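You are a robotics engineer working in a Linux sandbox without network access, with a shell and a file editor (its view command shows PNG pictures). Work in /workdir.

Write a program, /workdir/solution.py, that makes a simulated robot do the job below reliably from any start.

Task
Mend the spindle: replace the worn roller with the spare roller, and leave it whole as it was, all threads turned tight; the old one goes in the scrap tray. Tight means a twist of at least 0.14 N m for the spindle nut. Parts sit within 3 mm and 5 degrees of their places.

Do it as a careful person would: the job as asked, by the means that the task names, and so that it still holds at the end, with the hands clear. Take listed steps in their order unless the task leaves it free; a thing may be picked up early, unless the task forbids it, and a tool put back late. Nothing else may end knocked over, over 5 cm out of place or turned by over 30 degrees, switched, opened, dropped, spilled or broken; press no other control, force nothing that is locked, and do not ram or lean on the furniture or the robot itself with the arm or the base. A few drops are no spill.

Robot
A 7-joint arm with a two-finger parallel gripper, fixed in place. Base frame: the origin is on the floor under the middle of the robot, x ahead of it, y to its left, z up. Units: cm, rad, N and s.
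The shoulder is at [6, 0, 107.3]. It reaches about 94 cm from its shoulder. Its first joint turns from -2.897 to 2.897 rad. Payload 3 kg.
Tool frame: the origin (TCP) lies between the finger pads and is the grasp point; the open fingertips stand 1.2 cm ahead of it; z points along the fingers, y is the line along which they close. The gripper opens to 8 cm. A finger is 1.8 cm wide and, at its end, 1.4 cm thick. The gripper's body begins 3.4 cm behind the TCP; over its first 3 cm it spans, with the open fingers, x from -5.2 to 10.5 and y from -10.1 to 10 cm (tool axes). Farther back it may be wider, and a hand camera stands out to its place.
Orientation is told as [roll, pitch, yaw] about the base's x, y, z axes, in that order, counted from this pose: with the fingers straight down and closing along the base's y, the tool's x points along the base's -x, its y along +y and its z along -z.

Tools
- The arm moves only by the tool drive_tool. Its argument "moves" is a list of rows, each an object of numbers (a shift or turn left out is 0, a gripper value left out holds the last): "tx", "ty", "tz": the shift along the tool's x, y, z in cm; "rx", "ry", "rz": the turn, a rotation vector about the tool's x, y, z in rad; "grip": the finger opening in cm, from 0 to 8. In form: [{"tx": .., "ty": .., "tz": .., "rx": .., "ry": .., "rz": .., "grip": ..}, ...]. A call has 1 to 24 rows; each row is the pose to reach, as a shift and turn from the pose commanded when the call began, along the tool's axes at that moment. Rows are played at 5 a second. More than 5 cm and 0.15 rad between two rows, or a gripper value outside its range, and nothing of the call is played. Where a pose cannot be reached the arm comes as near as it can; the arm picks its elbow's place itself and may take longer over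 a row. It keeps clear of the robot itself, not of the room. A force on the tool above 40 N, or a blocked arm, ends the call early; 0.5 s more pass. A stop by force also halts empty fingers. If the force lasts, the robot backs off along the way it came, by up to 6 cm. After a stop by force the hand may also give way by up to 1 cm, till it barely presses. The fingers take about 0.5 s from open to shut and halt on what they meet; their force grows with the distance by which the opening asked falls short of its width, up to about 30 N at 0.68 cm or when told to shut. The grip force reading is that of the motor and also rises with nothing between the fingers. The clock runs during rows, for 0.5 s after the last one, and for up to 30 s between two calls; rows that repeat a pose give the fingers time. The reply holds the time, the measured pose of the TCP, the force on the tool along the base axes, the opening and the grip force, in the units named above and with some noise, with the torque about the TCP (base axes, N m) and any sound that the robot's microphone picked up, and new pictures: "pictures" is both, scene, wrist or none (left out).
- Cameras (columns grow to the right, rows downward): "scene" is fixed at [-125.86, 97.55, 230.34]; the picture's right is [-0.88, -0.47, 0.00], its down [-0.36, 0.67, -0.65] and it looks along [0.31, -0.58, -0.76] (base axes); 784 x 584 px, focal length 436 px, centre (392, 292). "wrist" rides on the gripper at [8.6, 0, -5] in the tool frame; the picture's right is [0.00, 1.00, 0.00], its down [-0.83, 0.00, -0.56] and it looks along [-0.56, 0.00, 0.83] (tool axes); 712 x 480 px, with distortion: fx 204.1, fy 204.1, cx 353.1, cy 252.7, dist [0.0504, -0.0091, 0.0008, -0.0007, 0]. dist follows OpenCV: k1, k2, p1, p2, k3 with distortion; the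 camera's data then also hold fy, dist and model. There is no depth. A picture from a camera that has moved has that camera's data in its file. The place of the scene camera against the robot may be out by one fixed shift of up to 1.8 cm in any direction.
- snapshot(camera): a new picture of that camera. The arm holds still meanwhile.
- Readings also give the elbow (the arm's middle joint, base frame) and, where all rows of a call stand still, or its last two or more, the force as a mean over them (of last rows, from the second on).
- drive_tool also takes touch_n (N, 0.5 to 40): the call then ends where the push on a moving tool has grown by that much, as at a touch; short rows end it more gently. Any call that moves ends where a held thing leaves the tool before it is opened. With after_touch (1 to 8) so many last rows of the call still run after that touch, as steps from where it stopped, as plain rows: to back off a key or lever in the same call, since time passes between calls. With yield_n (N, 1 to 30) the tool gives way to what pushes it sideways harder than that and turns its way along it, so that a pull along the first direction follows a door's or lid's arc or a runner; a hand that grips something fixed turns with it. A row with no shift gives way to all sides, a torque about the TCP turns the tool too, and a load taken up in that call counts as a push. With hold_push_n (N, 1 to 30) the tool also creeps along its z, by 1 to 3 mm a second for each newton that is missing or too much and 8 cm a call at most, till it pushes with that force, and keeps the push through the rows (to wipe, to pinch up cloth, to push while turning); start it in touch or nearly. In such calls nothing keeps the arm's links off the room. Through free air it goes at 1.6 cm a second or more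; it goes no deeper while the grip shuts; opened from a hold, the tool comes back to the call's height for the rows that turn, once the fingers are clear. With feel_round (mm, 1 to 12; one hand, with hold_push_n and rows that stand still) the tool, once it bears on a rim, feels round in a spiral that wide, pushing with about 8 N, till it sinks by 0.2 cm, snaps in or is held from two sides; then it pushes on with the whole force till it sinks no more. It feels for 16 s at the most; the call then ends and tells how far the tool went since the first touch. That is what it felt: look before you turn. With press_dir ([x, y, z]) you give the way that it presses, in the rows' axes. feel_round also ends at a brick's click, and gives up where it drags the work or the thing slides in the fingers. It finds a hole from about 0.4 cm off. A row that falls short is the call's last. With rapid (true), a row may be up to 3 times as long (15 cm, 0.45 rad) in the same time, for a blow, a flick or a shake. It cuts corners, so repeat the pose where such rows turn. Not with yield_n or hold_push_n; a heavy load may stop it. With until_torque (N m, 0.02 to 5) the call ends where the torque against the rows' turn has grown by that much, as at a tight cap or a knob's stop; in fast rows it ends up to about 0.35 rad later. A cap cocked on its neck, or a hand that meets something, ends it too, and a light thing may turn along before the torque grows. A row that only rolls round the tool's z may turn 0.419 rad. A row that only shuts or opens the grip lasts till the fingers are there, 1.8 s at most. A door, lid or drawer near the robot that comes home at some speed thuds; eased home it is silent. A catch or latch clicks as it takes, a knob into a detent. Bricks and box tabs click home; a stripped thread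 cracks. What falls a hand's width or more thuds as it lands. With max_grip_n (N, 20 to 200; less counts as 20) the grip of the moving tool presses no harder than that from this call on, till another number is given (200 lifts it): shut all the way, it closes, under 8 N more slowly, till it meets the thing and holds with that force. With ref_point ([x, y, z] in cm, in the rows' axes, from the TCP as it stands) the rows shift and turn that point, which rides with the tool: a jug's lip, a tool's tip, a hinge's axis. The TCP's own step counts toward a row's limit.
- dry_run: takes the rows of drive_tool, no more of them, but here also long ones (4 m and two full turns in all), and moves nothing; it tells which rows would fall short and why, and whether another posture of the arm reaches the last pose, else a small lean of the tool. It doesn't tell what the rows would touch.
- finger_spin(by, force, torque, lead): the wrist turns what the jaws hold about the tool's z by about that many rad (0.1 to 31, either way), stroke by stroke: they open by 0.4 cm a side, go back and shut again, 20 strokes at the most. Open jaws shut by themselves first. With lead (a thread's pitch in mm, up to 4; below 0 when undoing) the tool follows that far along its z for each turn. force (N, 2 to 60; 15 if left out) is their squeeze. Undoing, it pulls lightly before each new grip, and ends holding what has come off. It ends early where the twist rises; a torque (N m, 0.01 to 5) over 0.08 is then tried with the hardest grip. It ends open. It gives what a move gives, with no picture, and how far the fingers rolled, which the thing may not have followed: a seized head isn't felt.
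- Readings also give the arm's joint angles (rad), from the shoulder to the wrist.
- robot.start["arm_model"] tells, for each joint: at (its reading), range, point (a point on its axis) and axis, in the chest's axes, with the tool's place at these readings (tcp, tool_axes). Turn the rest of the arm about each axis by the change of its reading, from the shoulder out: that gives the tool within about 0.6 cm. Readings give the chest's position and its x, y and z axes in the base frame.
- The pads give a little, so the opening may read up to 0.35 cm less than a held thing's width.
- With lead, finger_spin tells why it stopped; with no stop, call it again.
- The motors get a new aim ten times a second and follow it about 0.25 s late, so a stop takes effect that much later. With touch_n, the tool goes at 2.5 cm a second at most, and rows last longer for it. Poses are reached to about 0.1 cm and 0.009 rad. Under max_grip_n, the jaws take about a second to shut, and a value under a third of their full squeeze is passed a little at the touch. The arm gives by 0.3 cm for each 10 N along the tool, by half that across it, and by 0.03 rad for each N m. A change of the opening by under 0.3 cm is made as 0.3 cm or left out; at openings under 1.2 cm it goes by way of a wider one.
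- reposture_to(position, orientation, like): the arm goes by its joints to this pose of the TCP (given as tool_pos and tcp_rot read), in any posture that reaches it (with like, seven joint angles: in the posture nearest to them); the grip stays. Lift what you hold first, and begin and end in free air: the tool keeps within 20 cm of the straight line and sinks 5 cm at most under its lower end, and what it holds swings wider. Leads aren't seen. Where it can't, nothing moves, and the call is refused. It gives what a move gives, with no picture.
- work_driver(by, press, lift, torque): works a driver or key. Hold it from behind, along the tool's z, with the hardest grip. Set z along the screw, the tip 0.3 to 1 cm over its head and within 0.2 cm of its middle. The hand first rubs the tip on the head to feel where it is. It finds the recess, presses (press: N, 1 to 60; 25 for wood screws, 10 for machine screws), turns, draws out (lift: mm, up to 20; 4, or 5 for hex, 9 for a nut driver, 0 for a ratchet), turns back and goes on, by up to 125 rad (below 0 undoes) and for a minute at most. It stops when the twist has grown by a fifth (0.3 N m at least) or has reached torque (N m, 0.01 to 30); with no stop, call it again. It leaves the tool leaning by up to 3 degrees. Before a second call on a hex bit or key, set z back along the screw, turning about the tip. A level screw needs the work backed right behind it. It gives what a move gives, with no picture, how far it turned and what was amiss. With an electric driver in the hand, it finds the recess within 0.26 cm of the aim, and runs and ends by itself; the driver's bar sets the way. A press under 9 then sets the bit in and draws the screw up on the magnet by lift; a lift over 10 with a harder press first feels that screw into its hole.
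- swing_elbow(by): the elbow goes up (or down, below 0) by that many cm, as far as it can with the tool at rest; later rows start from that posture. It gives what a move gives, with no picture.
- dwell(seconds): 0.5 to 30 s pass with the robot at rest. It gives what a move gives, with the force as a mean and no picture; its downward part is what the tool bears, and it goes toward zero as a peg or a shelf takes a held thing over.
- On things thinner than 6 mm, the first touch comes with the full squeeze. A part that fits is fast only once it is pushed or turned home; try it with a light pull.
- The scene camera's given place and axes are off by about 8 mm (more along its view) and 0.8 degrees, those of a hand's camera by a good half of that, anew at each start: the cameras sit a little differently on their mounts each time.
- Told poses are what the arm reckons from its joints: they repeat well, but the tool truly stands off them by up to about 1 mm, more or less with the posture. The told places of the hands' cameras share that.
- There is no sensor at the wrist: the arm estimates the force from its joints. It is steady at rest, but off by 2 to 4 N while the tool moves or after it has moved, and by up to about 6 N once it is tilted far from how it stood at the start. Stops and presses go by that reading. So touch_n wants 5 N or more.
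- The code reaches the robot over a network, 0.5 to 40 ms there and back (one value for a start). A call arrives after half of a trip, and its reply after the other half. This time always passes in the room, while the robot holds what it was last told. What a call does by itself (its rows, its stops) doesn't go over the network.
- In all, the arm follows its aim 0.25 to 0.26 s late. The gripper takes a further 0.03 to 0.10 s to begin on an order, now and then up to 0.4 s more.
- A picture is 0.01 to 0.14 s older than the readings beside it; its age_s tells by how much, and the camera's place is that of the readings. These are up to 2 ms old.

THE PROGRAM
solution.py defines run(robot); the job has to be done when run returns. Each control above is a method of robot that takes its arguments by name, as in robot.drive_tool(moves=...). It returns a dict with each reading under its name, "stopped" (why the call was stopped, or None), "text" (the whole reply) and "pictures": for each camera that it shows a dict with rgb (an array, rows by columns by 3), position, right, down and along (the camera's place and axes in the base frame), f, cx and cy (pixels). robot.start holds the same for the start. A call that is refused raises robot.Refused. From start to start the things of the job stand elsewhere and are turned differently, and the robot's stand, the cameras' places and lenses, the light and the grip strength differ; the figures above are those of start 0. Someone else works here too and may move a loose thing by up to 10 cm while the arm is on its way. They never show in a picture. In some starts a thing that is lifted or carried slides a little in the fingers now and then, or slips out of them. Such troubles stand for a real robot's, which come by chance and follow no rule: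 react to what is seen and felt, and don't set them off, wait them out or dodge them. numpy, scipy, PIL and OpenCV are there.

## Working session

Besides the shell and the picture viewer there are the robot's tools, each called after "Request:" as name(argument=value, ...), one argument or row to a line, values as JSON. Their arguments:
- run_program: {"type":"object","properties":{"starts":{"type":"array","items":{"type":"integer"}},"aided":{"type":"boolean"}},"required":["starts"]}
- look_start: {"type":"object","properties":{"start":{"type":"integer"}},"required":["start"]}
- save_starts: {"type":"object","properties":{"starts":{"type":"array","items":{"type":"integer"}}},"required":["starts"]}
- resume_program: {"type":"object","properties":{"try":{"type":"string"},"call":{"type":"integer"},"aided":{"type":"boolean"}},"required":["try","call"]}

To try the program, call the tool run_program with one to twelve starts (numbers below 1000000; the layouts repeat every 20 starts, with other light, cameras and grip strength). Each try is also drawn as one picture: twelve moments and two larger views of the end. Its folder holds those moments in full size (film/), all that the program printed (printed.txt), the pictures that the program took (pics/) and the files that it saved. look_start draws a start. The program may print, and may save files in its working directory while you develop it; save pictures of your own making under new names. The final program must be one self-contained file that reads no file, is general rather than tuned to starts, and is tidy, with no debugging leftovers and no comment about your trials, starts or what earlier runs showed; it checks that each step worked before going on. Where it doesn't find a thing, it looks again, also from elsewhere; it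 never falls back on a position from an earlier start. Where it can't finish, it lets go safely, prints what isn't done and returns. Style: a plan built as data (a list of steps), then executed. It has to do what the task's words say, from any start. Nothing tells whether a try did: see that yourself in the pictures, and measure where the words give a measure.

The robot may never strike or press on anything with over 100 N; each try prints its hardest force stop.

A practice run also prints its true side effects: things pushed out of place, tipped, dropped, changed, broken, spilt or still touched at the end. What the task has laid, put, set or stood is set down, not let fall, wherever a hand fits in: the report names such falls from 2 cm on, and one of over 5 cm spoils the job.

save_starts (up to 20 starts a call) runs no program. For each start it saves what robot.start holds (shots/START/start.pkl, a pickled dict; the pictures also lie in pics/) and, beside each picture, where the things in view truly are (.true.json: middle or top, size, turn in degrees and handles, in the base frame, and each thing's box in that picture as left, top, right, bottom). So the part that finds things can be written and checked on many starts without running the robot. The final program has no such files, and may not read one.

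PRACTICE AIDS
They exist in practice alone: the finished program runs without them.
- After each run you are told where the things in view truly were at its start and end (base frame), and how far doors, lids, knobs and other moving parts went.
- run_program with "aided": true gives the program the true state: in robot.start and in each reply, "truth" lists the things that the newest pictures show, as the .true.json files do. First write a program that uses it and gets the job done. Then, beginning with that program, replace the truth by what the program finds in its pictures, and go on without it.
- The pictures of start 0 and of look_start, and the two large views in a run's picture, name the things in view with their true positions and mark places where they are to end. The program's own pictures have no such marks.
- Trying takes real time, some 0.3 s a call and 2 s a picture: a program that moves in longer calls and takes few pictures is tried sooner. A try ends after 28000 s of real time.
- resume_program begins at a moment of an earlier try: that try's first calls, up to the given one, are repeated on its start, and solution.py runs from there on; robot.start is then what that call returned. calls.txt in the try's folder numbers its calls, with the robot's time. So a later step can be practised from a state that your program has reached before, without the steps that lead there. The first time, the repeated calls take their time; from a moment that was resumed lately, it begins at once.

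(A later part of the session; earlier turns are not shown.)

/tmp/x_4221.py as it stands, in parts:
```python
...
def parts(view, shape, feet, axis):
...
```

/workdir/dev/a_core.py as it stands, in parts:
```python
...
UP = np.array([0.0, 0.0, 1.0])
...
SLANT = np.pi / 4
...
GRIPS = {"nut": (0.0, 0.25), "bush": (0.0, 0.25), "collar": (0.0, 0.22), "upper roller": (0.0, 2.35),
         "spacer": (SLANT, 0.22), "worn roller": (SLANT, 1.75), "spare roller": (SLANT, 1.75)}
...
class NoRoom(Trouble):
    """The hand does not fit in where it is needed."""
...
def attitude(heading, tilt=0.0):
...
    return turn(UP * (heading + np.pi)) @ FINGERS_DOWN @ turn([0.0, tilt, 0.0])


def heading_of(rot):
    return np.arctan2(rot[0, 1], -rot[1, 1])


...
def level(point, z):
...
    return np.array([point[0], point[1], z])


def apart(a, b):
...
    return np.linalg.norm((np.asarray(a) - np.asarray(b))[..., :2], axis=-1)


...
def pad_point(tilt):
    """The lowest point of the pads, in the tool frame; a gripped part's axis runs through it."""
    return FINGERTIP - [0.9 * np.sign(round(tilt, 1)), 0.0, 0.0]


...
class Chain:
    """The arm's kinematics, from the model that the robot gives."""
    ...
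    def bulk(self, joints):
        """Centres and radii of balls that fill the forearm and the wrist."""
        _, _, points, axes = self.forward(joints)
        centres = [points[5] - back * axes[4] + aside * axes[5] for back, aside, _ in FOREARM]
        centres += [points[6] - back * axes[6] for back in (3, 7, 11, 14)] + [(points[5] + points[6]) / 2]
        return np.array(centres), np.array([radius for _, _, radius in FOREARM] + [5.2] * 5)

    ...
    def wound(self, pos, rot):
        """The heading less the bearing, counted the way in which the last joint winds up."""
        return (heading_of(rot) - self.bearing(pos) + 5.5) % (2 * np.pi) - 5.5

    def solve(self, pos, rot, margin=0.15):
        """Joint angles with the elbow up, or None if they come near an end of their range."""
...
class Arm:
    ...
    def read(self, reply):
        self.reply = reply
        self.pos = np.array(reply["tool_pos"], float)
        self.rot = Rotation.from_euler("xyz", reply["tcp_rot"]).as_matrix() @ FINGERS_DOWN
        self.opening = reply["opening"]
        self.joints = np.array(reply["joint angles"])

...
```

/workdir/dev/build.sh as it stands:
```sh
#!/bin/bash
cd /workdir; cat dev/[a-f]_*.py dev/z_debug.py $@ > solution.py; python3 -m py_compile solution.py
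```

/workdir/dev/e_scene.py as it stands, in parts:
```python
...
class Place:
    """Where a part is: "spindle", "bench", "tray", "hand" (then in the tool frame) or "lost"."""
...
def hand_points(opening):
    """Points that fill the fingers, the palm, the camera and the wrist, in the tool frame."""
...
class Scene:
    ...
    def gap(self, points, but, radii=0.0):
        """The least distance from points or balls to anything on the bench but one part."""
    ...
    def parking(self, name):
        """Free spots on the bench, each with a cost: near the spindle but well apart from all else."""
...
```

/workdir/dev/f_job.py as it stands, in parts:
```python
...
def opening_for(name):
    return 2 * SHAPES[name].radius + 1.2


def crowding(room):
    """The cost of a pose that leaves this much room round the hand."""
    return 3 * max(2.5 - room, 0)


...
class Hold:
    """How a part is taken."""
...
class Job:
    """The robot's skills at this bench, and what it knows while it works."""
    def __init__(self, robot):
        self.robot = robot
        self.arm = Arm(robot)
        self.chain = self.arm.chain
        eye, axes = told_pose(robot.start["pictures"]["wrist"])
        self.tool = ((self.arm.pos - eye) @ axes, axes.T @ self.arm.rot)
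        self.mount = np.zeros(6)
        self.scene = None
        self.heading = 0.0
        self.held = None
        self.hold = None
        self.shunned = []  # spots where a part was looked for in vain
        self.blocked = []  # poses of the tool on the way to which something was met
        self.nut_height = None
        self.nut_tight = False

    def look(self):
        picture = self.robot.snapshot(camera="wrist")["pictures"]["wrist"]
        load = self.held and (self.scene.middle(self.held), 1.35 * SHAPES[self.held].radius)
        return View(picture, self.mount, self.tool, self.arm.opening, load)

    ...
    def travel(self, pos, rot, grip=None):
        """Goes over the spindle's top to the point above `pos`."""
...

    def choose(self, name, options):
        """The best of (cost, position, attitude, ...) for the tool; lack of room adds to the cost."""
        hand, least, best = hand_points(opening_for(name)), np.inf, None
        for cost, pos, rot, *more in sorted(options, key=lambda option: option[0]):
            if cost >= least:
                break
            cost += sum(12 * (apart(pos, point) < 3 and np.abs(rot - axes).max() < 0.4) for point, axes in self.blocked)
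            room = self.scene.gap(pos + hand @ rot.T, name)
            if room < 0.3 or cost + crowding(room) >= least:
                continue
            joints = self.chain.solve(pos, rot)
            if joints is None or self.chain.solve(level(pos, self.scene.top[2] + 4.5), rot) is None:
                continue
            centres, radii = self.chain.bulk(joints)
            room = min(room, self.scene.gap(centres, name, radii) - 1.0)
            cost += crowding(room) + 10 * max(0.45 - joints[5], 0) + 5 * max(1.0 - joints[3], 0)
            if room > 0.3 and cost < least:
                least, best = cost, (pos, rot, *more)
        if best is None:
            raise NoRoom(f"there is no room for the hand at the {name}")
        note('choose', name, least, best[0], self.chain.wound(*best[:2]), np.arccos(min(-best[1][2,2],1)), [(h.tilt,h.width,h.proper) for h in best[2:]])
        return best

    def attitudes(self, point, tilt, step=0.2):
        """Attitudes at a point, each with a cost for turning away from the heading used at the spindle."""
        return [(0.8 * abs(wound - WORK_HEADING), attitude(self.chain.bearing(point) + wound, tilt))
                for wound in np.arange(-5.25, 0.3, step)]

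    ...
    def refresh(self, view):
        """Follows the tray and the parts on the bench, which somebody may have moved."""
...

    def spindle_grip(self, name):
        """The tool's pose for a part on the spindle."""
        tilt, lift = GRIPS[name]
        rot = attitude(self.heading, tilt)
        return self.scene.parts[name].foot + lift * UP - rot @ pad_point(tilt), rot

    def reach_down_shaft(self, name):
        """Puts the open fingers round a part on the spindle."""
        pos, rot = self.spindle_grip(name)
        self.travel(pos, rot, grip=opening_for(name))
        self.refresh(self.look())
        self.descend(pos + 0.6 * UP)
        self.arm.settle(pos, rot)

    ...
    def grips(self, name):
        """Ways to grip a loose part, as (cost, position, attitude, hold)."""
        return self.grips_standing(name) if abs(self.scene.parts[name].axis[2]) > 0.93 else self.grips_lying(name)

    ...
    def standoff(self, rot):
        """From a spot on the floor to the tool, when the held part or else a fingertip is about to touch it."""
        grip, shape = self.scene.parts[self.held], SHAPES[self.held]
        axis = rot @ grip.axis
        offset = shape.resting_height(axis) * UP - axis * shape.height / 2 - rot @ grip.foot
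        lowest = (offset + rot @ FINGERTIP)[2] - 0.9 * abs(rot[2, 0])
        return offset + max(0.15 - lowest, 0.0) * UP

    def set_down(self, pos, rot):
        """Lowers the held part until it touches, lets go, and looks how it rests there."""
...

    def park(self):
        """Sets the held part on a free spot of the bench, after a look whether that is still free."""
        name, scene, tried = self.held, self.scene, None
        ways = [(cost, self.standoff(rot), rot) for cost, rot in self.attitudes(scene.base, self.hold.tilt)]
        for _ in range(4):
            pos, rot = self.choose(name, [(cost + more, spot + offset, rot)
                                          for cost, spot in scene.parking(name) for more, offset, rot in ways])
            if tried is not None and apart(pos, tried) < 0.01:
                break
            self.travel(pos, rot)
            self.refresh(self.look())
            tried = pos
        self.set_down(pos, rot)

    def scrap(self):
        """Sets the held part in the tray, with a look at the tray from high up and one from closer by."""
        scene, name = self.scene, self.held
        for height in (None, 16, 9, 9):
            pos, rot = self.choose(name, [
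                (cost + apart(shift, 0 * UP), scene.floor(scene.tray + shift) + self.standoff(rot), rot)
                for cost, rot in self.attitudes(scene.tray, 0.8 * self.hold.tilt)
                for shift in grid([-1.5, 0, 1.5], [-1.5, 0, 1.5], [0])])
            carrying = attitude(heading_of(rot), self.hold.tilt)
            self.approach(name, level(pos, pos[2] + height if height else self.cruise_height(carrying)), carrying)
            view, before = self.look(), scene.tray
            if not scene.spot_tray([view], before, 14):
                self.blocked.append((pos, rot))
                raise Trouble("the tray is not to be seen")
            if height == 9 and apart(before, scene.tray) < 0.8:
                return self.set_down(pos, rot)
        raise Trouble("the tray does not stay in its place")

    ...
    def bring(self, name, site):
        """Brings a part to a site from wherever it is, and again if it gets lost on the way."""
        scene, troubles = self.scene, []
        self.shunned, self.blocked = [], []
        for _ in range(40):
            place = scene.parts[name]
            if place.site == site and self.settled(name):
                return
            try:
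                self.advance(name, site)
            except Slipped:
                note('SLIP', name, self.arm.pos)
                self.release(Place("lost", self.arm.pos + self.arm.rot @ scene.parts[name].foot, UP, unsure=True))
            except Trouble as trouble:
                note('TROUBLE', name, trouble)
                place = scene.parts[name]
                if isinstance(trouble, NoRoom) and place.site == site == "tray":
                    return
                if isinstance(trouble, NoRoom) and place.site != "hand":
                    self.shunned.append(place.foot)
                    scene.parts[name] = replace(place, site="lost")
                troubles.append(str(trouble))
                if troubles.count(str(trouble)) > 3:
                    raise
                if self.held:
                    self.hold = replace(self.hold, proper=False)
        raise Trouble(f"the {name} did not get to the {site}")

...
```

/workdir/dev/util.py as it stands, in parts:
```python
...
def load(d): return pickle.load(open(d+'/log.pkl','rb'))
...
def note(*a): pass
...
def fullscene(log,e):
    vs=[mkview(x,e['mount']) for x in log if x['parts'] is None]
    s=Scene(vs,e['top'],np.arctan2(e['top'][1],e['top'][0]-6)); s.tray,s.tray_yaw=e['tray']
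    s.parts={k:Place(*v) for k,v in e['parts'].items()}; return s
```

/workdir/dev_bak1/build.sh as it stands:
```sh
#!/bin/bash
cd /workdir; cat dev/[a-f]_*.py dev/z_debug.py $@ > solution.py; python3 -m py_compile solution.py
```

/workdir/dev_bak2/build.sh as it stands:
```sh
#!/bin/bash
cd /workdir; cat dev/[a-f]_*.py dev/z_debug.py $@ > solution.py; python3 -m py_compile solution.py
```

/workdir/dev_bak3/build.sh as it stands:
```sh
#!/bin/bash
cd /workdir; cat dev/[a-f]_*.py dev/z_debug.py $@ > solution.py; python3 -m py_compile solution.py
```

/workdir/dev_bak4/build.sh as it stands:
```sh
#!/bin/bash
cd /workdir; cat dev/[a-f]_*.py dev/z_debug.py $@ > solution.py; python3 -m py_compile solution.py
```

View /workdir/runs/027_start718/film.png

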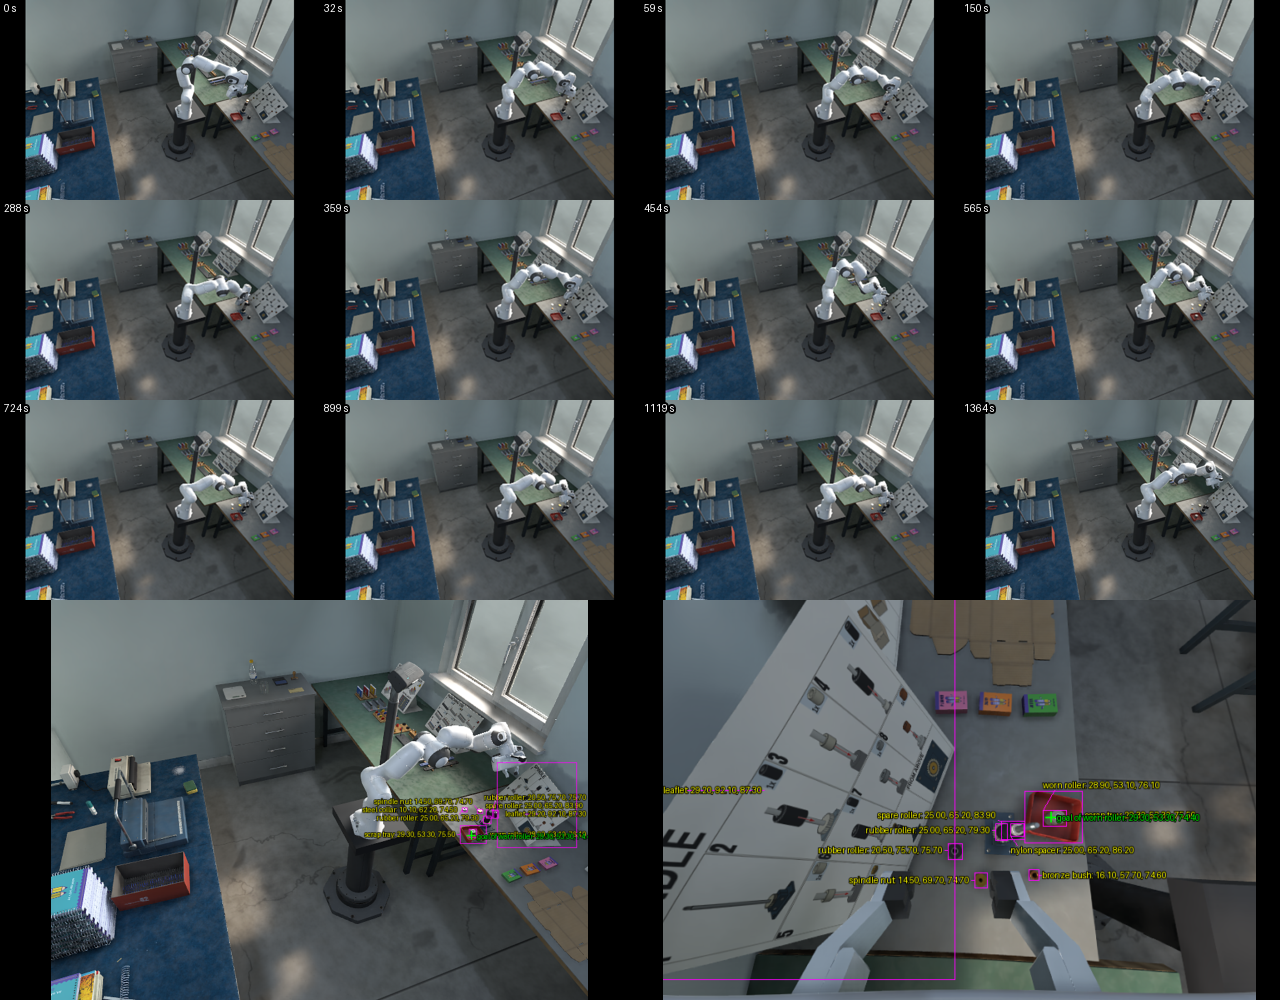

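```bash
cd /workdir && cat dev/e_scene.py
```

```text
# ----------------------------------------------------------------------------------- the bench

SEEN, CLEAR = 0.3, 0.36  # scores from which a part counts as seen on the bench and on the shaft
MAP_REACH, MAP_STEP = 48, 0.25
WORKSPACE = 29  # farther from the spindle, parts are looked for on bare bench only


@dataclass(frozen=True)
class Place:
    """Where a part is: "spindle", "bench", "tray", "hand" (then in the tool frame) or "lost"."""
    site: str
    foot: np.ndarray
    axis: np.ndarray
    heading: float = None  # a heading of the hand that is known to have room there
    unsure: bool = False  # it may rest in any way, as after a fall

    @property
    def upright(self):
        return self.axis[2] > 0.93

    def flipped(self, shape):
        return replace(self, foot=self.foot + shape.height * self.axis, axis=-self.axis)


def hand_points(opening):
    """Points that fill the fingers, the palm, the camera and the wrist, in the tool frame."""
    half = opening / 2
    boxes = [[(-0.9, 0.9), (half, half + 1.5), (-1, 1.2)], [(-1, 1), (half, half + 2.8), (-3.4, -1)],
             [(-2.1, 2.1), (0, 10.1), (-4.4, -3.4)], [(-3.1, 3.1), (0, 10.1), (-11, -4.45)],
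             [(-5.3, -3.5), (0, 2.6), (-10, -4.45)], [(3.5, 11), (0, 2.6), (-11.5, -5)],
             [(8, 11), (0, 2.6), (-5, -4)], [(-5.3, 5.3), (0, 5.3), (-26, -11.5)]]
    points = np.vstack([grid(*[np.linspace(a, b, int((b - a) / 1.4) + 2) for a, b in box]) for box in boxes])
    return np.vstack([points, points * [1, -1, 1]])


class Scene:
    """What is known of the bench and of the things on it."""

    def __init__(self, views, top, bearing):
        self.top = top
        self.base = top + BENCH * UP
        self.yaw = find_plate(views, self.base)
        self.parts = {name: Place("spindle", self.seat(name), UP) for name in SEATS}
        self.parts["spare roller"] = Place("lost", self.base, UP)
        offsets = grid(span(MAP_REACH, MAP_STEP), span(MAP_REACH, MAP_STEP), [0.0])
        slopes = agreed_slopes(views, (self.base + offsets).reshape(round(len(offsets) ** 0.5), -1, 3))
        self.edge_distance = MAP_STEP * ndimage.distance_transform_edt(np.linalg.norm(slopes, axis=(2, 3)) < 0.045)
        near = np.abs(offsets).max(1) <= 36
        self.leaflet = find_leaning(views, self.base, offsets[near],
                                    np.nan_to_num(slopes).reshape(-1, 3, 2)[near], bearing)
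        self.tray = self.tray_yaw = None

    def seat(self, name):
        return self.top + SEATS[name] * UP

    def middle(self, name):
        return self.parts[name].foot + self.parts[name].axis * SHAPES[name].height / 2

    def loose(self, but):
        return [name for name, place in self.parts.items() if name != but and place.site in ("bench", "tray")]

    def bare(self, points):
        """How far round these points the bench was bare at the survey."""
        cells = ((points - self.base)[:, :2] + MAP_REACH) / MAP_STEP
        return ndimage.map_coordinates(self.edge_distance, cells.T, order=0)

    def past_tray(self, points):
        if self.tray is None:
            return np.full(points.shape[:-1], np.inf)
        return past_box(points, self.tray, self.tray_yaw, TRAY)

    def before_leaflet(self, points):
        return (points - self.leaflet[0]) @ self.leaflet[1]

    def floor(self, points, margin=0.0):
        """These points, brought down to the bench, the spindle's plate or the tray's floor."""
        height = np.maximum(TRAY_FLOOR * (self.past_tray(points) < 0),
                            PLATE[2] * (past_box(points, self.base, self.yaw, PLATE) < margin))
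        return points * [1, 1, 0] + (self.base[2] + height)[..., None] * UP

    def resting(self, shape, spots, axis):
        """The feet of parts that rest with their middles over these spots."""
        return self.floor(spots) + shape.resting_height(axis)[..., None] * UP - axis * shape.height / 2

    def site_at(self, point):
        return "tray" if self.past_tray(point) < 0 else "bench"

    def gap(self, points, but, radii=0.0):
        """The least distance from points or balls to anything on the bench but one part."""
        if np.any(points[:, 2] - self.floor(points, 0.15)[:, 2] < 0.1):
            return 0.0
        solids = [(apart(points, self.base) - radius, height) for radius, height in STAND]
        solids += [(past_box(points, self.base, self.yaw, CLAMP), CLAMP[2]),
                   (self.before_leaflet(points), LEAFLET_HEIGHT),
                   (np.abs(self.past_tray(points) + 0.3) - 0.3, TRAY[2])]
        for name, place in self.parts.items():
            if name != but and place.site in ("spindle", "bench", "tray"):
                shape, middle, lean = SHAPES[name], self.middle(name), apart(place.axis, 0 * UP)
                solids.append((apart(points, middle) - np.hypot(shape.radius, lean * shape.height / 2),
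                               middle[2] - self.base[2] + max(shape.height / 2, lean * shape.radius)))
        above = points[:, 2] - self.base[2]
        return min((np.hypot(np.maximum(aside, 0), np.maximum(above - height, 0)) - radii).min()
                   for aside, height in solids)

    def in_sight(self, view, points):
        """Whether a picture shows these points, with neither hand nor spindle in the way."""
        sight = view.pos - points
        reach = np.minimum((self.top[2] - points[..., 2]) / sight[..., 2], 1.0)
        share = np.sum((self.top - points)[..., :2] * sight[..., :2], -1) / (apart(sight, 0 * UP) ** 2 + 1e-9)
        past = apart(points + np.clip(share, 0, reach)[..., None] * sight, self.top) > 2.0
        return past & view.inside(view.project(points), 10) & ~view.hidden(points)

    def behind_parts(self, view, points, but):
        """Whether any loose part but one covers these points in a picture."""
        rays = (points - view.pos) / np.linalg.norm(points - view.pos, axis=-1, keepdims=True)
        covered = np.zeros(len(points), bool)
        for name in self.loose(but):
            place, shape = self.parts[name], SHAPES[name]
            for share in (0.2, 0.6, 1.0):
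                centre = place.foot + share * shape.height * place.axis
                covered |= np.linalg.norm(np.cross(rays, centre - view.pos), axis=-1) < shape.radius
        return covered

    def spot_tray(self, views, centre, reach):
        """Whether the tray shows near a point. Its known place holds unless another fits clearly better."""
        def score(poses):
            return np.mean([tray_score(view, poses, self.base[2], self.in_sight) for view in views], 0)

        spot = reddest_spot(views, centre, reach, self.in_sight)
        pose, best = climb(score, np.r_[spot[:2], 0.0], np.eye(3), (3.0, 3.0, 16), 0.6, 0.1)
        least = 0.3
        if self.tray is not None:
            near, fit = climb(score, np.r_[self.tray[:2], 10 * self.tray_yaw], np.eye(3), 0.4, 0.2, 0.1)
            if fit > best - 0.2:
                pose, best, least = near, fit, 0.5
        note('tray', best, pose)
        if best > least:
            self.tray, self.tray_yaw = level(pose, self.base[2]), pose[2] / 10
        return best > 0.3

    def spot_part(self, name, views, centre, reach, axes, shunned=()):
        """The best match for a loose part within reach of a point, as (score, place).

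        A spot counts for less if it is far off, if it was never bare, and each time it was tried in vain.
        """
        shape = SHAPES[name]
        spots = self.floor(centre + grid(span(reach, 0.2), span(reach, 0.2), [0.0]))
        middles, busy = spots + UP * shape.height * 0.7, []
        for view in views:
            edges = np.linalg.norm([view.sample(slope, view.project(middles)) for slope in view.slope], axis=(0, 2))
            edges = np.minimum(edges, 0.1).reshape(round(len(spots) ** 0.5), -1)
            seen = self.in_sight(view, middles) & ~self.behind_parts(view, middles, name)
            busy.append(ndimage.gaussian_filter(edges, 4).ravel() * seen)
        bare, slim = self.bare(spots), min(shape.radius, shape.height / 2) - 0.3
        busy = np.sort(busy, axis=0)[-2:][0] * (1 + (bare > 1)) / (20 + apart(spots, centre))
        busy *= (self.before_leaflet(spots) > 0) & (past_box(spots, self.base, self.yaw, CLAMP) > slim) \
            & (np.abs(self.past_tray(spots) + 0.2) > 0.5) & ((bare > 2.5) | (apart(spots, self.base) < WORKSPACE))
        for other in self.loose(name):
            busy *= apart(spots, self.middle(other)) > SHAPES[other].radius + slim
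        best = np.argsort(-busy)[:10000]
        spots = spots[best[busy[best] > 0]]
        if not len(spots):
            return 0.0, None

        def score(points, axis):
            doubt = (0.002 * apart(points, centre) + 0.08 * np.clip(2.0 - self.bare(points), 0, 1.5)
                     + sum(0.15 * (apart(points, spot) < 2) for spot in shunned))
            return part_score(views, shape, self.resting(shape, points, axis), axis, all_round=True) - doubt

        found = []
        for axis in axes:
            scores = np.concatenate([score(spots[i:i + 2500], axis) for i in range(0, len(spots), 2500)])
            spot, best = climb(lambda points: score(points, axis), spots[np.argmax(scores)], FLAT, 0.3, 0.1)
            found.append((best, Place(self.site_at(spot), self.resting(shape, spot, axis), axis)))
        return max(found, key=lambda item: item[0])

    def spot_neighbours(self, name, views):
        """Finds anew the parts next to one that has come to rest, since it may have knocked them aside."""
        for other in self.loose(name):
            if self.parts[other].site == "bench" and apart(self.middle(other), self.middle(name)) < 8:
                score, place = self.spot_part(other, views, self.middle(other), 15, [UP, *LYING])
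                note('neighbour', other, score, place and place.foot - self.parts[other].foot, place and place.axis)
                if score > SEEN:
                    self.parts[other] = replace(place, unsure=True)

    def refit(self, name, view, reach):
        """A loose part's outline fitted anew near its known place, as (score, place)."""
        place, shape = self.parts[name], SHAPES[name]
        axis = UP if place.upright else place.axis
        spot, score = climb(lambda spots: part_score([view], shape, self.resting(shape, spots, axis), axis),
                            self.middle(name), FLAT, reach, 0.08)
        return score, replace(place, foot=self.resting(shape, spot, axis), axis=axis)

    def refit_fallen(self, name, view):
        """As `refit`, for a part that may stand, lie or lean in any way."""
        shape = SHAPES[name]

        def pose(numbers):
            axis = turn(numbers[..., 2:] @ FLAT)[..., 2]
            return self.resting(shape, numbers[..., :2] @ FLAT, axis), axis

        def score(numbers):
            return part_score([view], shape, *pose(numbers), all_round=True)

        leans = [0 * UP, *(np.pi / 2 * LYING)]
        if shape.neck:
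            leans += [*(-np.pi / 2 * LYING), np.pi * LYING[0]]
        fits = [climb(score, np.r_[self.middle(name)[:2], lean[:2]], np.eye(4)[:2], 1.0, 0.08, 0.04)
                for lean in leans]
        if shape.neck and fits[0][1] < fits[-1][1] + 0.13:
            del fits[0]  # an upturned neck has faint edges, so upright has to win clearly
        numbers, plain = max(fits, key=lambda fit: fit[1])
        leaning, best = climb(score, numbers, np.eye(4), 0.3, 0.1, 0.025)
        foot, axis = pose(leaning if best > plain + 0.08 or numbers[2:].any() else numbers)
        return best, replace(self.parts[name], site=self.site_at(foot), foot=foot, axis=axis)

    def parking(self, name):
        """Free spots on the bench, each with a cost: near the spindle but well apart from all else."""
        spots = self.base + grid(span(21, 1.5), span(21, 1.5), [0.0])
        tall = SHAPES[name].height > 2
        distance = apart(spots, self.base)
        rooms = [(self.bare(spots), 2.0, 4.0), (self.past_tray(spots), 4.0, 8.0 if tall else 6.0),
                 (self.before_leaflet(spots), 3.0, 5.0), (distance, 8.5, 11.0)]
        rooms += [(apart(spots, self.middle(other)), 5.0, 14.0 if tall and other == "spare roller" else
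                   9.0 if SHAPES[other].height > 2 or tall else 7.0) for other in self.loose(name)]
        cost = 0.3 * distance + sum(np.maximum(wanted - room, 0) for room, _, wanted in rooms)
        free = np.all([room > least for room, least, _ in rooms], axis=0) & (distance < 22)
        return list(zip(cost[free], spots[free]))
```

```bash
cd /workdir && cat dev/a_core.py; cat dev/util.py dev/z_debug.py dev/x.sh dev/final.sh
```

```text
"""Mend the spindle: swap the worn roller for the spare one and screw the nut tight again.

Lengths are in cm and angles in rad. A part's place is the middle of its lower face (its foot).
The hand's attitude is a heading (the compass direction of its camera side) and a tilt (camera
side up). Parts near the shaft's end are gripped from above. Deeper ones are gripped with the
hand tilted, so that the shaft passes between the palm and the camera.
"""
from collections import namedtuple
from contextlib import suppress
from dataclasses import dataclass, replace

import cv2
import numpy as np
from scipy import ndimage
from scipy.optimize import least_squares
from scipy.spatial.transform import Rotation

UP = np.array([0.0, 0.0, 1.0])
FINGERTIP = np.array([0.0, 0.0, 1.2])
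FINGERS_DOWN = np.diag([-1.0, 1.0, -1.0])
FLAT = np.eye(3)[:2]
SLANT = np.pi / 4
# Level directions in which the axis of a fallen part is tried.
LYING = np.array([(np.cos(angle), np.sin(angle), 0.0) for angle in np.arange(12) * np.pi / 12])


@dataclass(frozen=True)
class Shape:
    """A round part with a bore."""
    radius: float
    height: float
    bore: float
    colour: str
    neck: float = 0.0  # height of a slimmer boss at the foot

    def resting_height(self, axis):
        """How high over the floor the middle is when the part touches it."""
        return self.radius * np.hypot(axis[..., 0], axis[..., 1]) + self.height / 2 * np.abs(axis[..., 2])


SHAPES = {
    "nut": Shape(1.36, 1.45, 0.44, "brass", 0.45),
    "bush": Shape(0.9, 1.2, 0.53, "bronze"),
    "collar": Shape(1.25, 1.0, 0.53, "pale"),
    "upper roller": Shape(1.6, 3.4, 0.53, "black"),
    "spacer": Shape(1.0, 1.2, 0.53, "pale"),
    "worn roller": Shape(1.6, 3.4, 0.53, "pale"),
    "spare roller": Shape(1.6, 3.4, 0.53, "black"),
}
# The hand's tilt for each part, and how high over its foot the pads end.
GRIPS = {"nut": (0.0, 0.25), "bush": (0.0, 0.25), "collar": (0.0, 0.22), "upper roller": (0.0, 2.35),
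         "spacer": (SLANT, 0.22), "worn roller": (SLANT, 1.75), "spare roller": (SLANT, 1.75)}
# Heights on the spindle, counted from the top face of the tight nut.
SEATS = {"nut": -1.45, "bush": -2.68, "collar": -3.68, "upper roller": -7.07, "spacer": -8.27,
         "worn roller": -11.67, "spare roller": -11.67}
SHAFT_END, SHAFT_SHOULDER, BENCH = -0.35, -1.48, -19.87
PITCH = 1.25  # mm
NECK_RADIUS = 0.8
NUT_CAUGHT = -0.72  # the nut's foot after its first turn on the thread
# What stays put: radius and height of gear, lower roller, lower spacer and shaft.
STAND = [(2.4, 3.7), (1.6, 7.0), (1.0, 8.2), (0.55, 19.6)]
# Half length, half width and height.
PLATE, CLAMP, TRAY = np.array([[5.0, 3.4, 0.5], [2.6, 2.3, 2.5], [5.7, 5.2, 3.0]])
TRAY_FLOOR = 0.4
LEAFLET_LEAN, LEAFLET_HEIGHT = 1.0, 27.0
# Balls along the forearm: how far back from the wrist, how far to the side, and the radius.
FOREARM = [(38, 0, 7), (32, 0, 6.5), (27, 0, 6.5), (23, 1, 6.5), (19, 5, 5), (15, 7, 4.8), (11, 8, 4.8),
           (7, 8, 4.8), (0, 8, 6), (0, 4, 6), (0, 0, 6)]


class Trouble(Exception):
    """A step did not work out."""


class NoRoom(Trouble):
    """The hand does not fit in where it is needed."""


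class Slipped(Trouble):
    """The held part left the fingers."""


def turn(vector):
    return Rotation.from_rotvec(vector).as_matrix()


def turn_vector(matrix):
    return Rotation.from_matrix(matrix).as_rotvec()


def attitude(heading, tilt=0.0):
    """The tool's axes, as columns, for a heading and a tilt."""
    return turn(UP * (heading + np.pi)) @ FINGERS_DOWN @ turn([0.0, tilt, 0.0])


def heading_of(rot):
    return np.arctan2(rot[0, 1], -rot[1, 1])


def compass(angle):
    return np.array([np.cos(angle), np.sin(angle), 0.0])


def level(point, z):
    """The point at height z over or under another."""
    return np.array([point[0], point[1], z])


def apart(a, b):
    """The distance seen from above."""
    return np.linalg.norm((np.asarray(a) - np.asarray(b))[..., :2], axis=-1)


def past_box(points, middle, yaw, size):
    """How far the points are outside a box, seen from above; negative inside."""
    return np.max(np.abs((points - middle) @ turn(UP * yaw))[..., :2] - size[:2], axis=-1)


def pad_point(tilt):
    """The lowest point of the pads, in the tool frame; a gripped part's axis runs through it."""
    return FINGERTIP - [0.9 * np.sign(round(tilt, 1)), 0.0, 0.0]


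def grid(*axes):
    """All combinations of these coordinates, one to a row."""
    return np.stack(np.meshgrid(*axes, indexing="ij"), -1).reshape(-1, len(axes))


def span(reach, step):
    """Evenly spaced values from -reach to reach."""
    count = int(round(reach / step))
    return np.arange(-count, count + 1) * step


# ------------------------------------------------------------------------------------ the arm

class Chain:
    """The arm's kinematics, from the model that the robot gives."""

    def __init__(self, start):
        model, chest = start["arm_model"], np.array(start["chest position"])
        self.rest = np.array(model["at"])
        self.low, self.high = np.array(model["range"]).T
        self.points = np.array(model["point"]) + chest
        axes = np.array(model["axis"])
        self.axes = axes / np.linalg.norm(axes, axis=1, keepdims=True)
        self.tcp = np.array(model["tcp"]) + chest
        self.rot = np.array(model["tool_axes"]).T
        self.shoulder = self.points[1]

    def forward(self, joints):
        """The tool's place and axes, and a point and the direction of each joint's axis."""
        rot, shift, points, axes = np.eye(3), np.zeros(3), [], []
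        for step, point, axis in zip(turn(self.axes * (joints - self.rest)[:, None]),
                                     self.points, self.axes):
            points.append(rot @ point + shift)
            axes.append(rot @ axis)
            rot = rot @ step
            shift = points[-1] - rot @ point
        return rot @ self.tcp + shift, rot @ self.rot, np.array(points), np.array(axes)

    def bulk(self, joints):
        """Centres and radii of balls that fill the forearm and the wrist."""
        _, _, points, axes = self.forward(joints)
        centres = [points[5] - back * axes[4] + aside * axes[5] for back, aside, _ in FOREARM]
        centres += [points[6] - back * axes[6] for back in (3, 7, 11, 14)] + [(points[5] + points[6]) / 2]
        return np.array(centres), np.array([radius for _, _, radius in FOREARM] + [5.2] * 5)

    def bearing(self, pos):
        return np.arctan2(pos[1] - self.shoulder[1], pos[0] - self.shoulder[0])

    def wound(self, pos, rot):
        """The heading less the bearing, counted the way in which the last joint winds up."""
        return (heading_of(rot) - self.bearing(pos) + 5.5) % (2 * np.pi) - 5.5

    def solve(self, pos, rot, margin=0.15):
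        """Joint angles with the elbow up, or None if they come near an end of their range."""
        joints = np.array([self.bearing(pos), 0.2, 0.0, 2.0, 0.0, 1.0, -np.pi - self.wound(pos, rot)])
        for _ in range(40):
            tcp, now, points, axes = self.forward(joints)
            error = np.r_[(pos - tcp) / 30, turn_vector(rot @ now.T)]
            if np.abs(error).max() < 2e-3:
                room = np.minimum(joints - self.low, self.high - joints).min()
                return joints if room > margin and joints[3] > 0.7 else None
            jacobian = np.vstack([np.cross(axes, tcp - points).T / 30, axes.T])
            jacobian[:, 2] = 0
            step = jacobian.T @ np.linalg.solve(jacobian @ jacobian.T + 1e-3 * np.eye(6), error)
            joints = joints + step * min(1.0, 0.4 / np.abs(step).max())
        return None

    def reaches(self, pos, rot):
        return self.solve(pos, rot, margin=0.05) is not None

    def path(self, start, goal, step):
        """Poses along a straight line, `step` cm apart, turning the way that the last joint allows."""
        (origin, first), (pos, rot) = start, goal
        swing = self.wound(pos, rot) + self.bearing(pos) - self.wound(origin, first) - self.bearing(origin)
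        rest = turn_vector((turn(UP * swing) @ first).T @ rot)
        count = int(max(np.linalg.norm(pos - origin) / step, (abs(swing) + np.linalg.norm(rest)) / 0.12)) + 1
        return [(origin + (pos - origin) * t, turn(UP * swing * t) @ first @ turn(rest * t))
                for t in np.arange(1, count + 1) / count]

    def passes(self, poses):
        """Whether the straight lines from each of these poses to the next stay within reach."""
        return all(self.reaches(*pose) for start, goal in zip(poses, poses[1:])
                   for pose in self.path(start, goal, 3.0)[::-2])


class Arm:
    """Moves the tool to poses in the base frame."""

    def __init__(self, robot):
        self.robot = robot
        self.chain = Chain(robot.start)
        self.read(robot.start)
        self.aim_pos, self.aim_rot = self.pos, self.rot
        self.held_width = 0.0

    def read(self, reply):
        self.reply = reply
        self.pos = np.array(reply["tool_pos"], float)
        self.rot = Rotation.from_euler("xyz", reply["tcp_rot"]).as_matrix() @ FINGERS_DOWN
        self.opening = reply["opening"]
        self.joints = np.array(reply["joint angles"])

    def call(self, control, **arguments):
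        """Runs one of the robot's own routines and takes up the pose in which it ends."""
        self.read(getattr(self.robot, control)(**arguments))
        self.aim_pos, self.aim_rot = self.pos, self.rot
        return self.reply["text"]

    def move(self, pos, rot=None, step=3.0, grip=None, touch=None):
        """Goes straight to a pose. Tells whether a touch ended the move."""
        path = self.chain.path((self.aim_pos, self.aim_rot), (pos, self.aim_rot if rot is None else rot), step)
        return any(self.play(path[i:i + 24], grip, touch) for i in range(0, len(path), 24))

    def play(self, path, grip=None, touch=None):
        """Drives through a list of poses in one call. Tells whether a touch ended it."""
        origin, first = self.aim_pos, self.aim_rot
        rows = [dict(zip(("tx", "ty", "tz", "rx", "ry", "rz"),
                         np.r_[first.T @ (pos - origin), turn_vector(first.T @ rot)].tolist()))
                for pos, rot in path]
        if grip is not None:
            rows[0]["grip"] = float(grip)
        options = {"touch_n": touch} if touch else {}
        text = self.call("drive_tool", moves=rows, **options)
        stopped = self.reply["stopped"]
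        if "left the tool" in (stopped or "") or self.opening < self.held_width - 0.6:
            raise Slipped("the part slipped out of the fingers")
        if "out of reach" in text:
            raise Trouble("a pose is out of reach")
        if stopped and not touch:
            raise Trouble("the arm met something")
        if not stopped:
            pos, rot = path[-1]
            self.aim_pos = (pos + self.pos) / 2
            self.aim_rot = rot @ turn(turn_vector(rot.T @ self.rot) / 2)
        return bool(stopped)

    def settle(self, pos, rot=None, step=1.5, within=0.04):
        """Goes to a pose and trims away what the readings show to be missing."""
        rot = self.aim_rot if rot is None else rot
        self.move(pos, rot, step)
        for _ in range(3):
            askew = turn_vector(self.rot.T @ rot)
            if apart(pos, self.pos) < within and abs(pos[2] - self.pos[2]) < 0.08 \
                    and np.linalg.norm(askew) < 0.006:
                break
            self.move(self.aim_pos + pos - self.pos, self.aim_rot @ turn(askew))

    def set_height(self, z, step=3.0, touch=None):
        return self.move(level(self.aim_pos, z), step=step, touch=touch)

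    def fingers(self, opening):
        self.held_width = 0.0
        self.play([(self.aim_pos, self.aim_rot)] * 3, grip=opening)

    def reposture(self, pos, rot):
        """Goes by the joints to the elbow-up posture of a pose in free air."""
        joints = self.chain.solve(pos, rot, margin=0.05)
        if joints is None:
            raise Trouble("a pose is out of reach")
        try:
            self.call("reposture_to", position=np.asarray(pos, float).tolist(), like=joints.tolist(),
                      orientation=Rotation.from_matrix(rot @ FINGERS_DOWN).as_euler("xyz").tolist())
        except self.robot.Refused:
            self.move(pos, rot)
import pickle,glob,sys,json,time
np.set_printoptions(suppress=True,precision=3,linewidth=200)
def mkview(e,mount=np.zeros(6)):
    p=dict(e['pic']); p['rgb']=cv2.imdecode(p['rgb'],-1); a,b=told_pose(p); return View(p,mount,e.get('tool') or ((e['pos']-a)@b,b.T@e['rot']),e['opening'],e.get('held') and (e['parts'][e['held']][1]+e['parts'][e['held']][2]*SHAPES[e['held']].height/2,1.35*SHAPES[e['held']].radius))
def load(d): return pickle.load(open(d+'/log.pkl','rb'))
def crop(v,P,half=40,size=160,pts=None,text=None):
    c=v.project(np.array(P)); s=size/(2*half)
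    M=np.array([[s,0,size/2-s*c[0]],[0,s,size/2-s*c[1]]])
    im=cv2.warpAffine(v.rgb[:,:,::-1].astype(np.uint8),M,(size,size),flags=cv2.INTER_CUBIC)
    if pts is not None:
        for q in (v.project(pts).reshape(-1,2)-c)*s+size/2:
            x,y=np.round(q).astype(int)
            if 0<=x<size and 0<=y<size: im[y,x]=(0,255,0)
    if text: cv2.putText(im,text,(2,11),0,0.38,(0,255,255),1)
    return im
def sheet(ims,cols,path='/tmp/m.png'):
    ims=list(ims)
    while len(ims)%cols: ims.append(np.zeros_like(ims[0]))
    cv2.imwrite(path,np.vstack([np.hstack(ims[i:i+cols]) for i in range(0,len(ims),cols)]))
def note(*a): pass
NAMES={'nut':'spindle nut','bush':'bronze bush','collar':'steel collar','upper roller':'rubber roller','spacer':'nylon spacer','worn roller':'worn roller','spare roller':'spare roller'}
def true_of(e,name,near):
    c=[t for t in e['truth'] or [] if t['name']==NAMES[name] and 'centre' in t]
    return min(c,key=lambda t:np.linalg.norm(np.array(t['centre'])-near)) if c else None
def overlay(v,shape,foot,axis,half=50,size=260,text=None):
    P=outline(v,shape,foot[None],axis)[0][0]; h=v.hidden(P); c=foot+axis*shape.height*0.6
    im=crop(v,c,half,size,None,text); s=size/(2*half)
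    for q,hh in zip((v.project(P)-v.project(c))*s+size/2,h):
        cv2.circle(im,tuple(np.round(q).astype(int).tolist()),1,(0,0,255) if hh else (0,255,0),-1)
    return im
def mkscene(e):
    s=Scene.__new__(Scene); s.top=e['top']; s.base=s.top+BENCH*UP; s.tray,s.tray_yaw=e['tray']; s.leaflet=e['leaflet']
    s.parts={k:Place(*v) for k,v in e['parts'].items()}; return s

def fullscene(log,e):
    vs=[mkview(x,e['mount']) for x in log if x['parts'] is None]
    s=Scene(vs,e['top'],np.arctan2(e['top'][1],e['top'][0]-6)); s.tray,s.tray_yaw=e['tray']
    s.parts={k:Place(*v) for k,v in e['parts'].items()}; return s


# ---- development only
import pickle, traceback, time
LOG=[]; NOTES=open('notes.txt','w'); JOB=[None]; CALLS=[0]
def _fmt(x):
    if isinstance(x,(float,np.floating)): return f'{x:.3f}'
    if isinstance(x,(np.ndarray,list)) and len(x) and isinstance(x[0],(float,np.floating)): return '['+' '.join(f'{v:.2f}' for v in x)+']'
    return str(x)
def note(*a):
    t=JOB[0].arm.reply['time'] if JOB[0] else 0
    NOTES.write(f'c{CALLS[0]} p{len(LOG)-1} t{t:.0f} '+' '.join(map(_fmt,a))+'\n'); NOTES.flush()
def _look(self):
    o=self.robot.snapshot(camera='wrist'); CALLS[0]+=1; picture=o['pictures']['wrist']; p=dict(picture); p['rgb']=cv2.imencode('.png',p['rgb'])[1]
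    LOG.append(dict(tag=traceback.extract_stack()[-2].name,pic=p,pos=self.arm.pos,rot=self.arm.rot,joints=self.arm.joints,opening=self.arm.opening,truth=o.get('truth'),mount=self.mount,tool=self.tool,held=self.held,
        parts=self.scene and {k:(v.site,v.foot,v.axis) for k,v in self.scene.parts.items()},top=self.scene and self.scene.top, tray=self.scene and (self.scene.tray,self.scene.tray_yaw),leaflet=self.scene and self.scene.leaflet))
    load = self.held and (self.scene.middle(self.held), 1.35 * SHAPES[self.held].radius)
    return View(picture,self.mount,self.tool,self.arm.opening,load)
Job.look=_look
_init=Job.__init__
def _i(self,robot): _init(self,robot); JOB[0]=self
Job.__init__=_i
_call=Arm.call
def _c(self,control,**k):
    t=_call(self,control,**k); CALLS[0]+=1
    if 'heard' in t or 'sound' in t or (self.reply['stopped'] and 'as much as was asked' not in self.reply['stopped']): note('EVENT',control,self.reply['stopped'],self.pos,[l for l in t.split('\n') if 'heard' in l or 'sound' in l])
    return t
Arm.call=_c
_run=run
def run(robot):
    try: _run(robot)
    finally: pickle.dump(dict(log=LOG,start={k:v for k,v in robot.start.items() if k!='pictures'}),open('log.pkl','wb'))
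#!/bin/bash
# run a dev script with the library in front of it
cd /workdir; cat dev/[a-f]_*.py dev/util.py - > /tmp/x_$$.py; python3 /tmp/x_$$.py "$@"
#!/bin/bash
cd /workdir; cat dev/[a-f]_*.py | grep -v "^ *note(" > ${1:-solution.py}; python3 -m py_compile ${1:-solution.py}
```

```bash
cd /workdir && cp -r dev dev_bak5 && python3 - <<'EOF'
import re
p='dev/f_job.py'; s=open(p).read()
old=s[s.index('    def choose(self, name, options):'):s.index('    def attitudes(self, point')]
new='''    def strain(self, name, pos, rot, limit=np.inf):
        """What a pose of the tool costs for lack of room; infinite if it is ruled out or passes the limit."""
        cost = sum(12 * (apart(pos, point) < 3 and np.abs(rot - axes).max() < 0.4) for point, axes in self.blocked)
        room = self.scene.gap(pos + hand_points(opening_for(name)) @ rot.T, name)
        if room < 0.3 or cost + crowding(room) >= limit:
            return np.inf
        joints = self.chain.solve(pos, rot)
        if joints is None or self.chain.solve(level(pos, self.scene.top[2] + 4.5), rot) is None:
            return np.inf
        centres, radii = self.chain.bulk(joints)
        room = min(room, self.scene.gap(centres, name, radii) - 1.0)
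        cost += crowding(room) + 10 * max(0.45 - joints[5], 0) + 5 * max(1.0 - joints[3], 0)
        return cost if room > 0.3 else np.inf

    def choose(self, name, options, later=None):
        """The best of (cost, position, attitude, ...); `later` gives for each a pose that should have room too."""
        least, best = np.inf, None
        for cost, *option in sorted(options, key=lambda option: option[0]):
            if cost >= least:
                break
            strain = self.strain(name, *option[:2], least - cost)
            if later and cost + strain < least:
                strain = max(strain, min(self.strain(name, *later(*option)), 15))
            if cost + strain < least:
                least, best = cost + strain, option
        if best is None:
            raise NoRoom(f"there is no room for the hand at the {name}")
        note('choose', name, least, best[0], self.chain.wound(*best[:2]), np.arccos(min(-best[1][2,2],1)), [(h.tilt,h.width,h.proper) for h in best[2:] if isinstance(h,Hold)])
        return best

'''
s=s.replace(old,new)
old=s[s.index('    def spindle_grip(self, name):'):s.index('    def reach_down_shaft')]
new='''    def spindle_grip(self, name):
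        """The tool's pose for a part on the spindle."""
        return proper_grip(name, self.scene.parts[name].foot, self.heading)

'''
s=s.replace(old,new)
s=s.replace('''def crowding(room):''','''def proper_grip(name, foot, heading):
    """The tool's pose for a standing part, in the grip in which it goes onto the shaft."""
    tilt, lift = GRIPS[name]
    rot = attitude(heading, tilt)
    return foot + lift * UP - rot @ pad_point(tilt), rot


def crowding(room):''')
old=s[s.index('    def park(self):'):s.index('    def scrap(self):')]
new='''    def park(self):
        """Sets the held part on a free spot where its proper grip has room, after a look whether it is still free."""
        name, scene, tried = self.held, self.scene, None
        if not self.hold.proper:
            self.awkward.append(self.hold.place.foot)
        ways = [(cost, self.standoff(rot), rot) for cost, rot in self.attitudes(scene.base, self.hold.tilt)]
        for _ in range(4):
            options = [(cost + more, spot + offset, rot, spot)
                       for cost, spot in scene.parking(name, self.awkward) for more, offset, rot in ways]
            pos, rot, _ = self.choose(name, options, lambda _, axes, spot: proper_grip(name, spot, heading_of(axes)))
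            if tried is not None and apart(pos, tried) < 0.01:
                break
            self.travel(pos, rot)
            self.refresh(self.look())
            tried = pos
        self.set_down(pos, rot)

'''
s=s.replace(old,new)
s=s.replace('''        self.blocked = []  # poses''','''        self.awkward = []  # spots from which it came in a makeshift grip
        self.blocked = []  # poses''')
s=s.replace("self.shunned, self.blocked = [], []","self.shunned, self.awkward, self.blocked = [], [], []")
open(p,'w').write(s)
p='dev/e_scene.py'; s=open(p).read()
s=s.replace("def parking(self, name):","def parking(self, name, awkward):")
s=s.replace('''for room, _, wanted in rooms)
''','''for room, _, wanted in rooms)
        cost += sum(2.0 * (apart(spots, spot) < 3) for spot in awkward)
''')
s=s.replace("def hand_points(opening):","@lru_cache(maxsize=None)\ndef hand_points(opening):")
open(p,'w').write(s)
p='dev/a_core.py'; s=open(p).read()
s=s.replace("from dataclasses import dataclass, replace\n","from dataclasses import dataclass, replace\nfrom functools import lru_cache\n")
open(p,'w').write(s)
EOF
dev/x.sh <<'EOF'
L=load('runs/027_start718'); log=L['log']
def mkjob(e):
    j=Job.__new__(Job); j.chain=Chain(L['start']); j.scene=fullscene(log,e); j.blocked=[]; j.awkward=[]; j.held=e['held']; return j
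e=log[46]; print(e['tag'],e['held']); j=mkjob(e); name='upper roller'
for k,v in j.scene.parts.items(): print(k,v.site,v.foot)
for tilt in (SLANT,0.0,-0.45,0.87):
  j.hold=Hold(None,tilt,3.2)
  ax=UP@attitude(0,tilt); j.scene.parts[name]=Place('hand',np.array([0,0,1.2])-2.0*ax,ax)
  for later in (None,lambda _,axes,spot: proper_grip(name,spot,heading_of(axes))):
    t=time.time()
    ways=[(c,j.standoff(r),r) for c,r in j.attitudes(j.scene.base,tilt)]
    o=[(c+m,s+off,r,s) for c,s in j.scene.parking(name,[]) for m,off,r in ways]
    pos,rot,spot=j.choose(name,o,later)
    keep=j.scene.parts[name]; j.scene.parts[name]=Place('bench',spot,UP,heading_of(rot))
    print(tilt,later is not None,spot,j.chain.wound(pos,rot),j.choose(name,j.grips(name))[2].proper,j.strain(name,*proper_grip(name,spot,heading_of(rot))),time.time()-t)
    j.scene.parts[name]=keep
EOF
```

```text
park upper roller
nut bench [14.672 69.67  74.094]
bush bench [16.167 57.663 74.094]
collar bench [10.3   62.174 74.094]
upper roller hand [-1.372  0.006  2.542]
spacer spindle [25.138 65.138 85.694]
worn roller tray [29.051 53.081 74.494]
spare roller spindle [25.138 65.138 82.294]
0.7853981633974483 False [20.638 75.638 74.094] -1.3553781092703954 False inf 1.0063555240631104
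0.7853981633974483 True [10.138 77.138 74.094] -1.2927693679236203 True 0 3.149383544921875
0.0 False [44.638 63.638 74.094] -0.7900753517692092 True 0 2.669257640838623
0.0 True [44.638 63.638 74.094] -0.7900753517692092 True 0 3.275102376937866
-0.45 False [41.638 65.138 74.094] -1.4281576763808044 True 5.774229883706314 2.829058885574341
-0.45 True [43.138 56.138 74.094] -0.7460118749720026 True 0 3.7690236568450928
0.87 False [13.138 78.638 74.094] -1.2563190411271723 True 1.0768283277968451 1.5116875171661377
0.87 True [10.138 77.138 74.094] -1.293627082074357 True 0 2.7061662673950195
```

```bash
cd /workdir && dev/build.sh && awk 'length>120' dev/[a-f]_*.py | grep -v "^ *note(" | head
```

```text
(no output)
```

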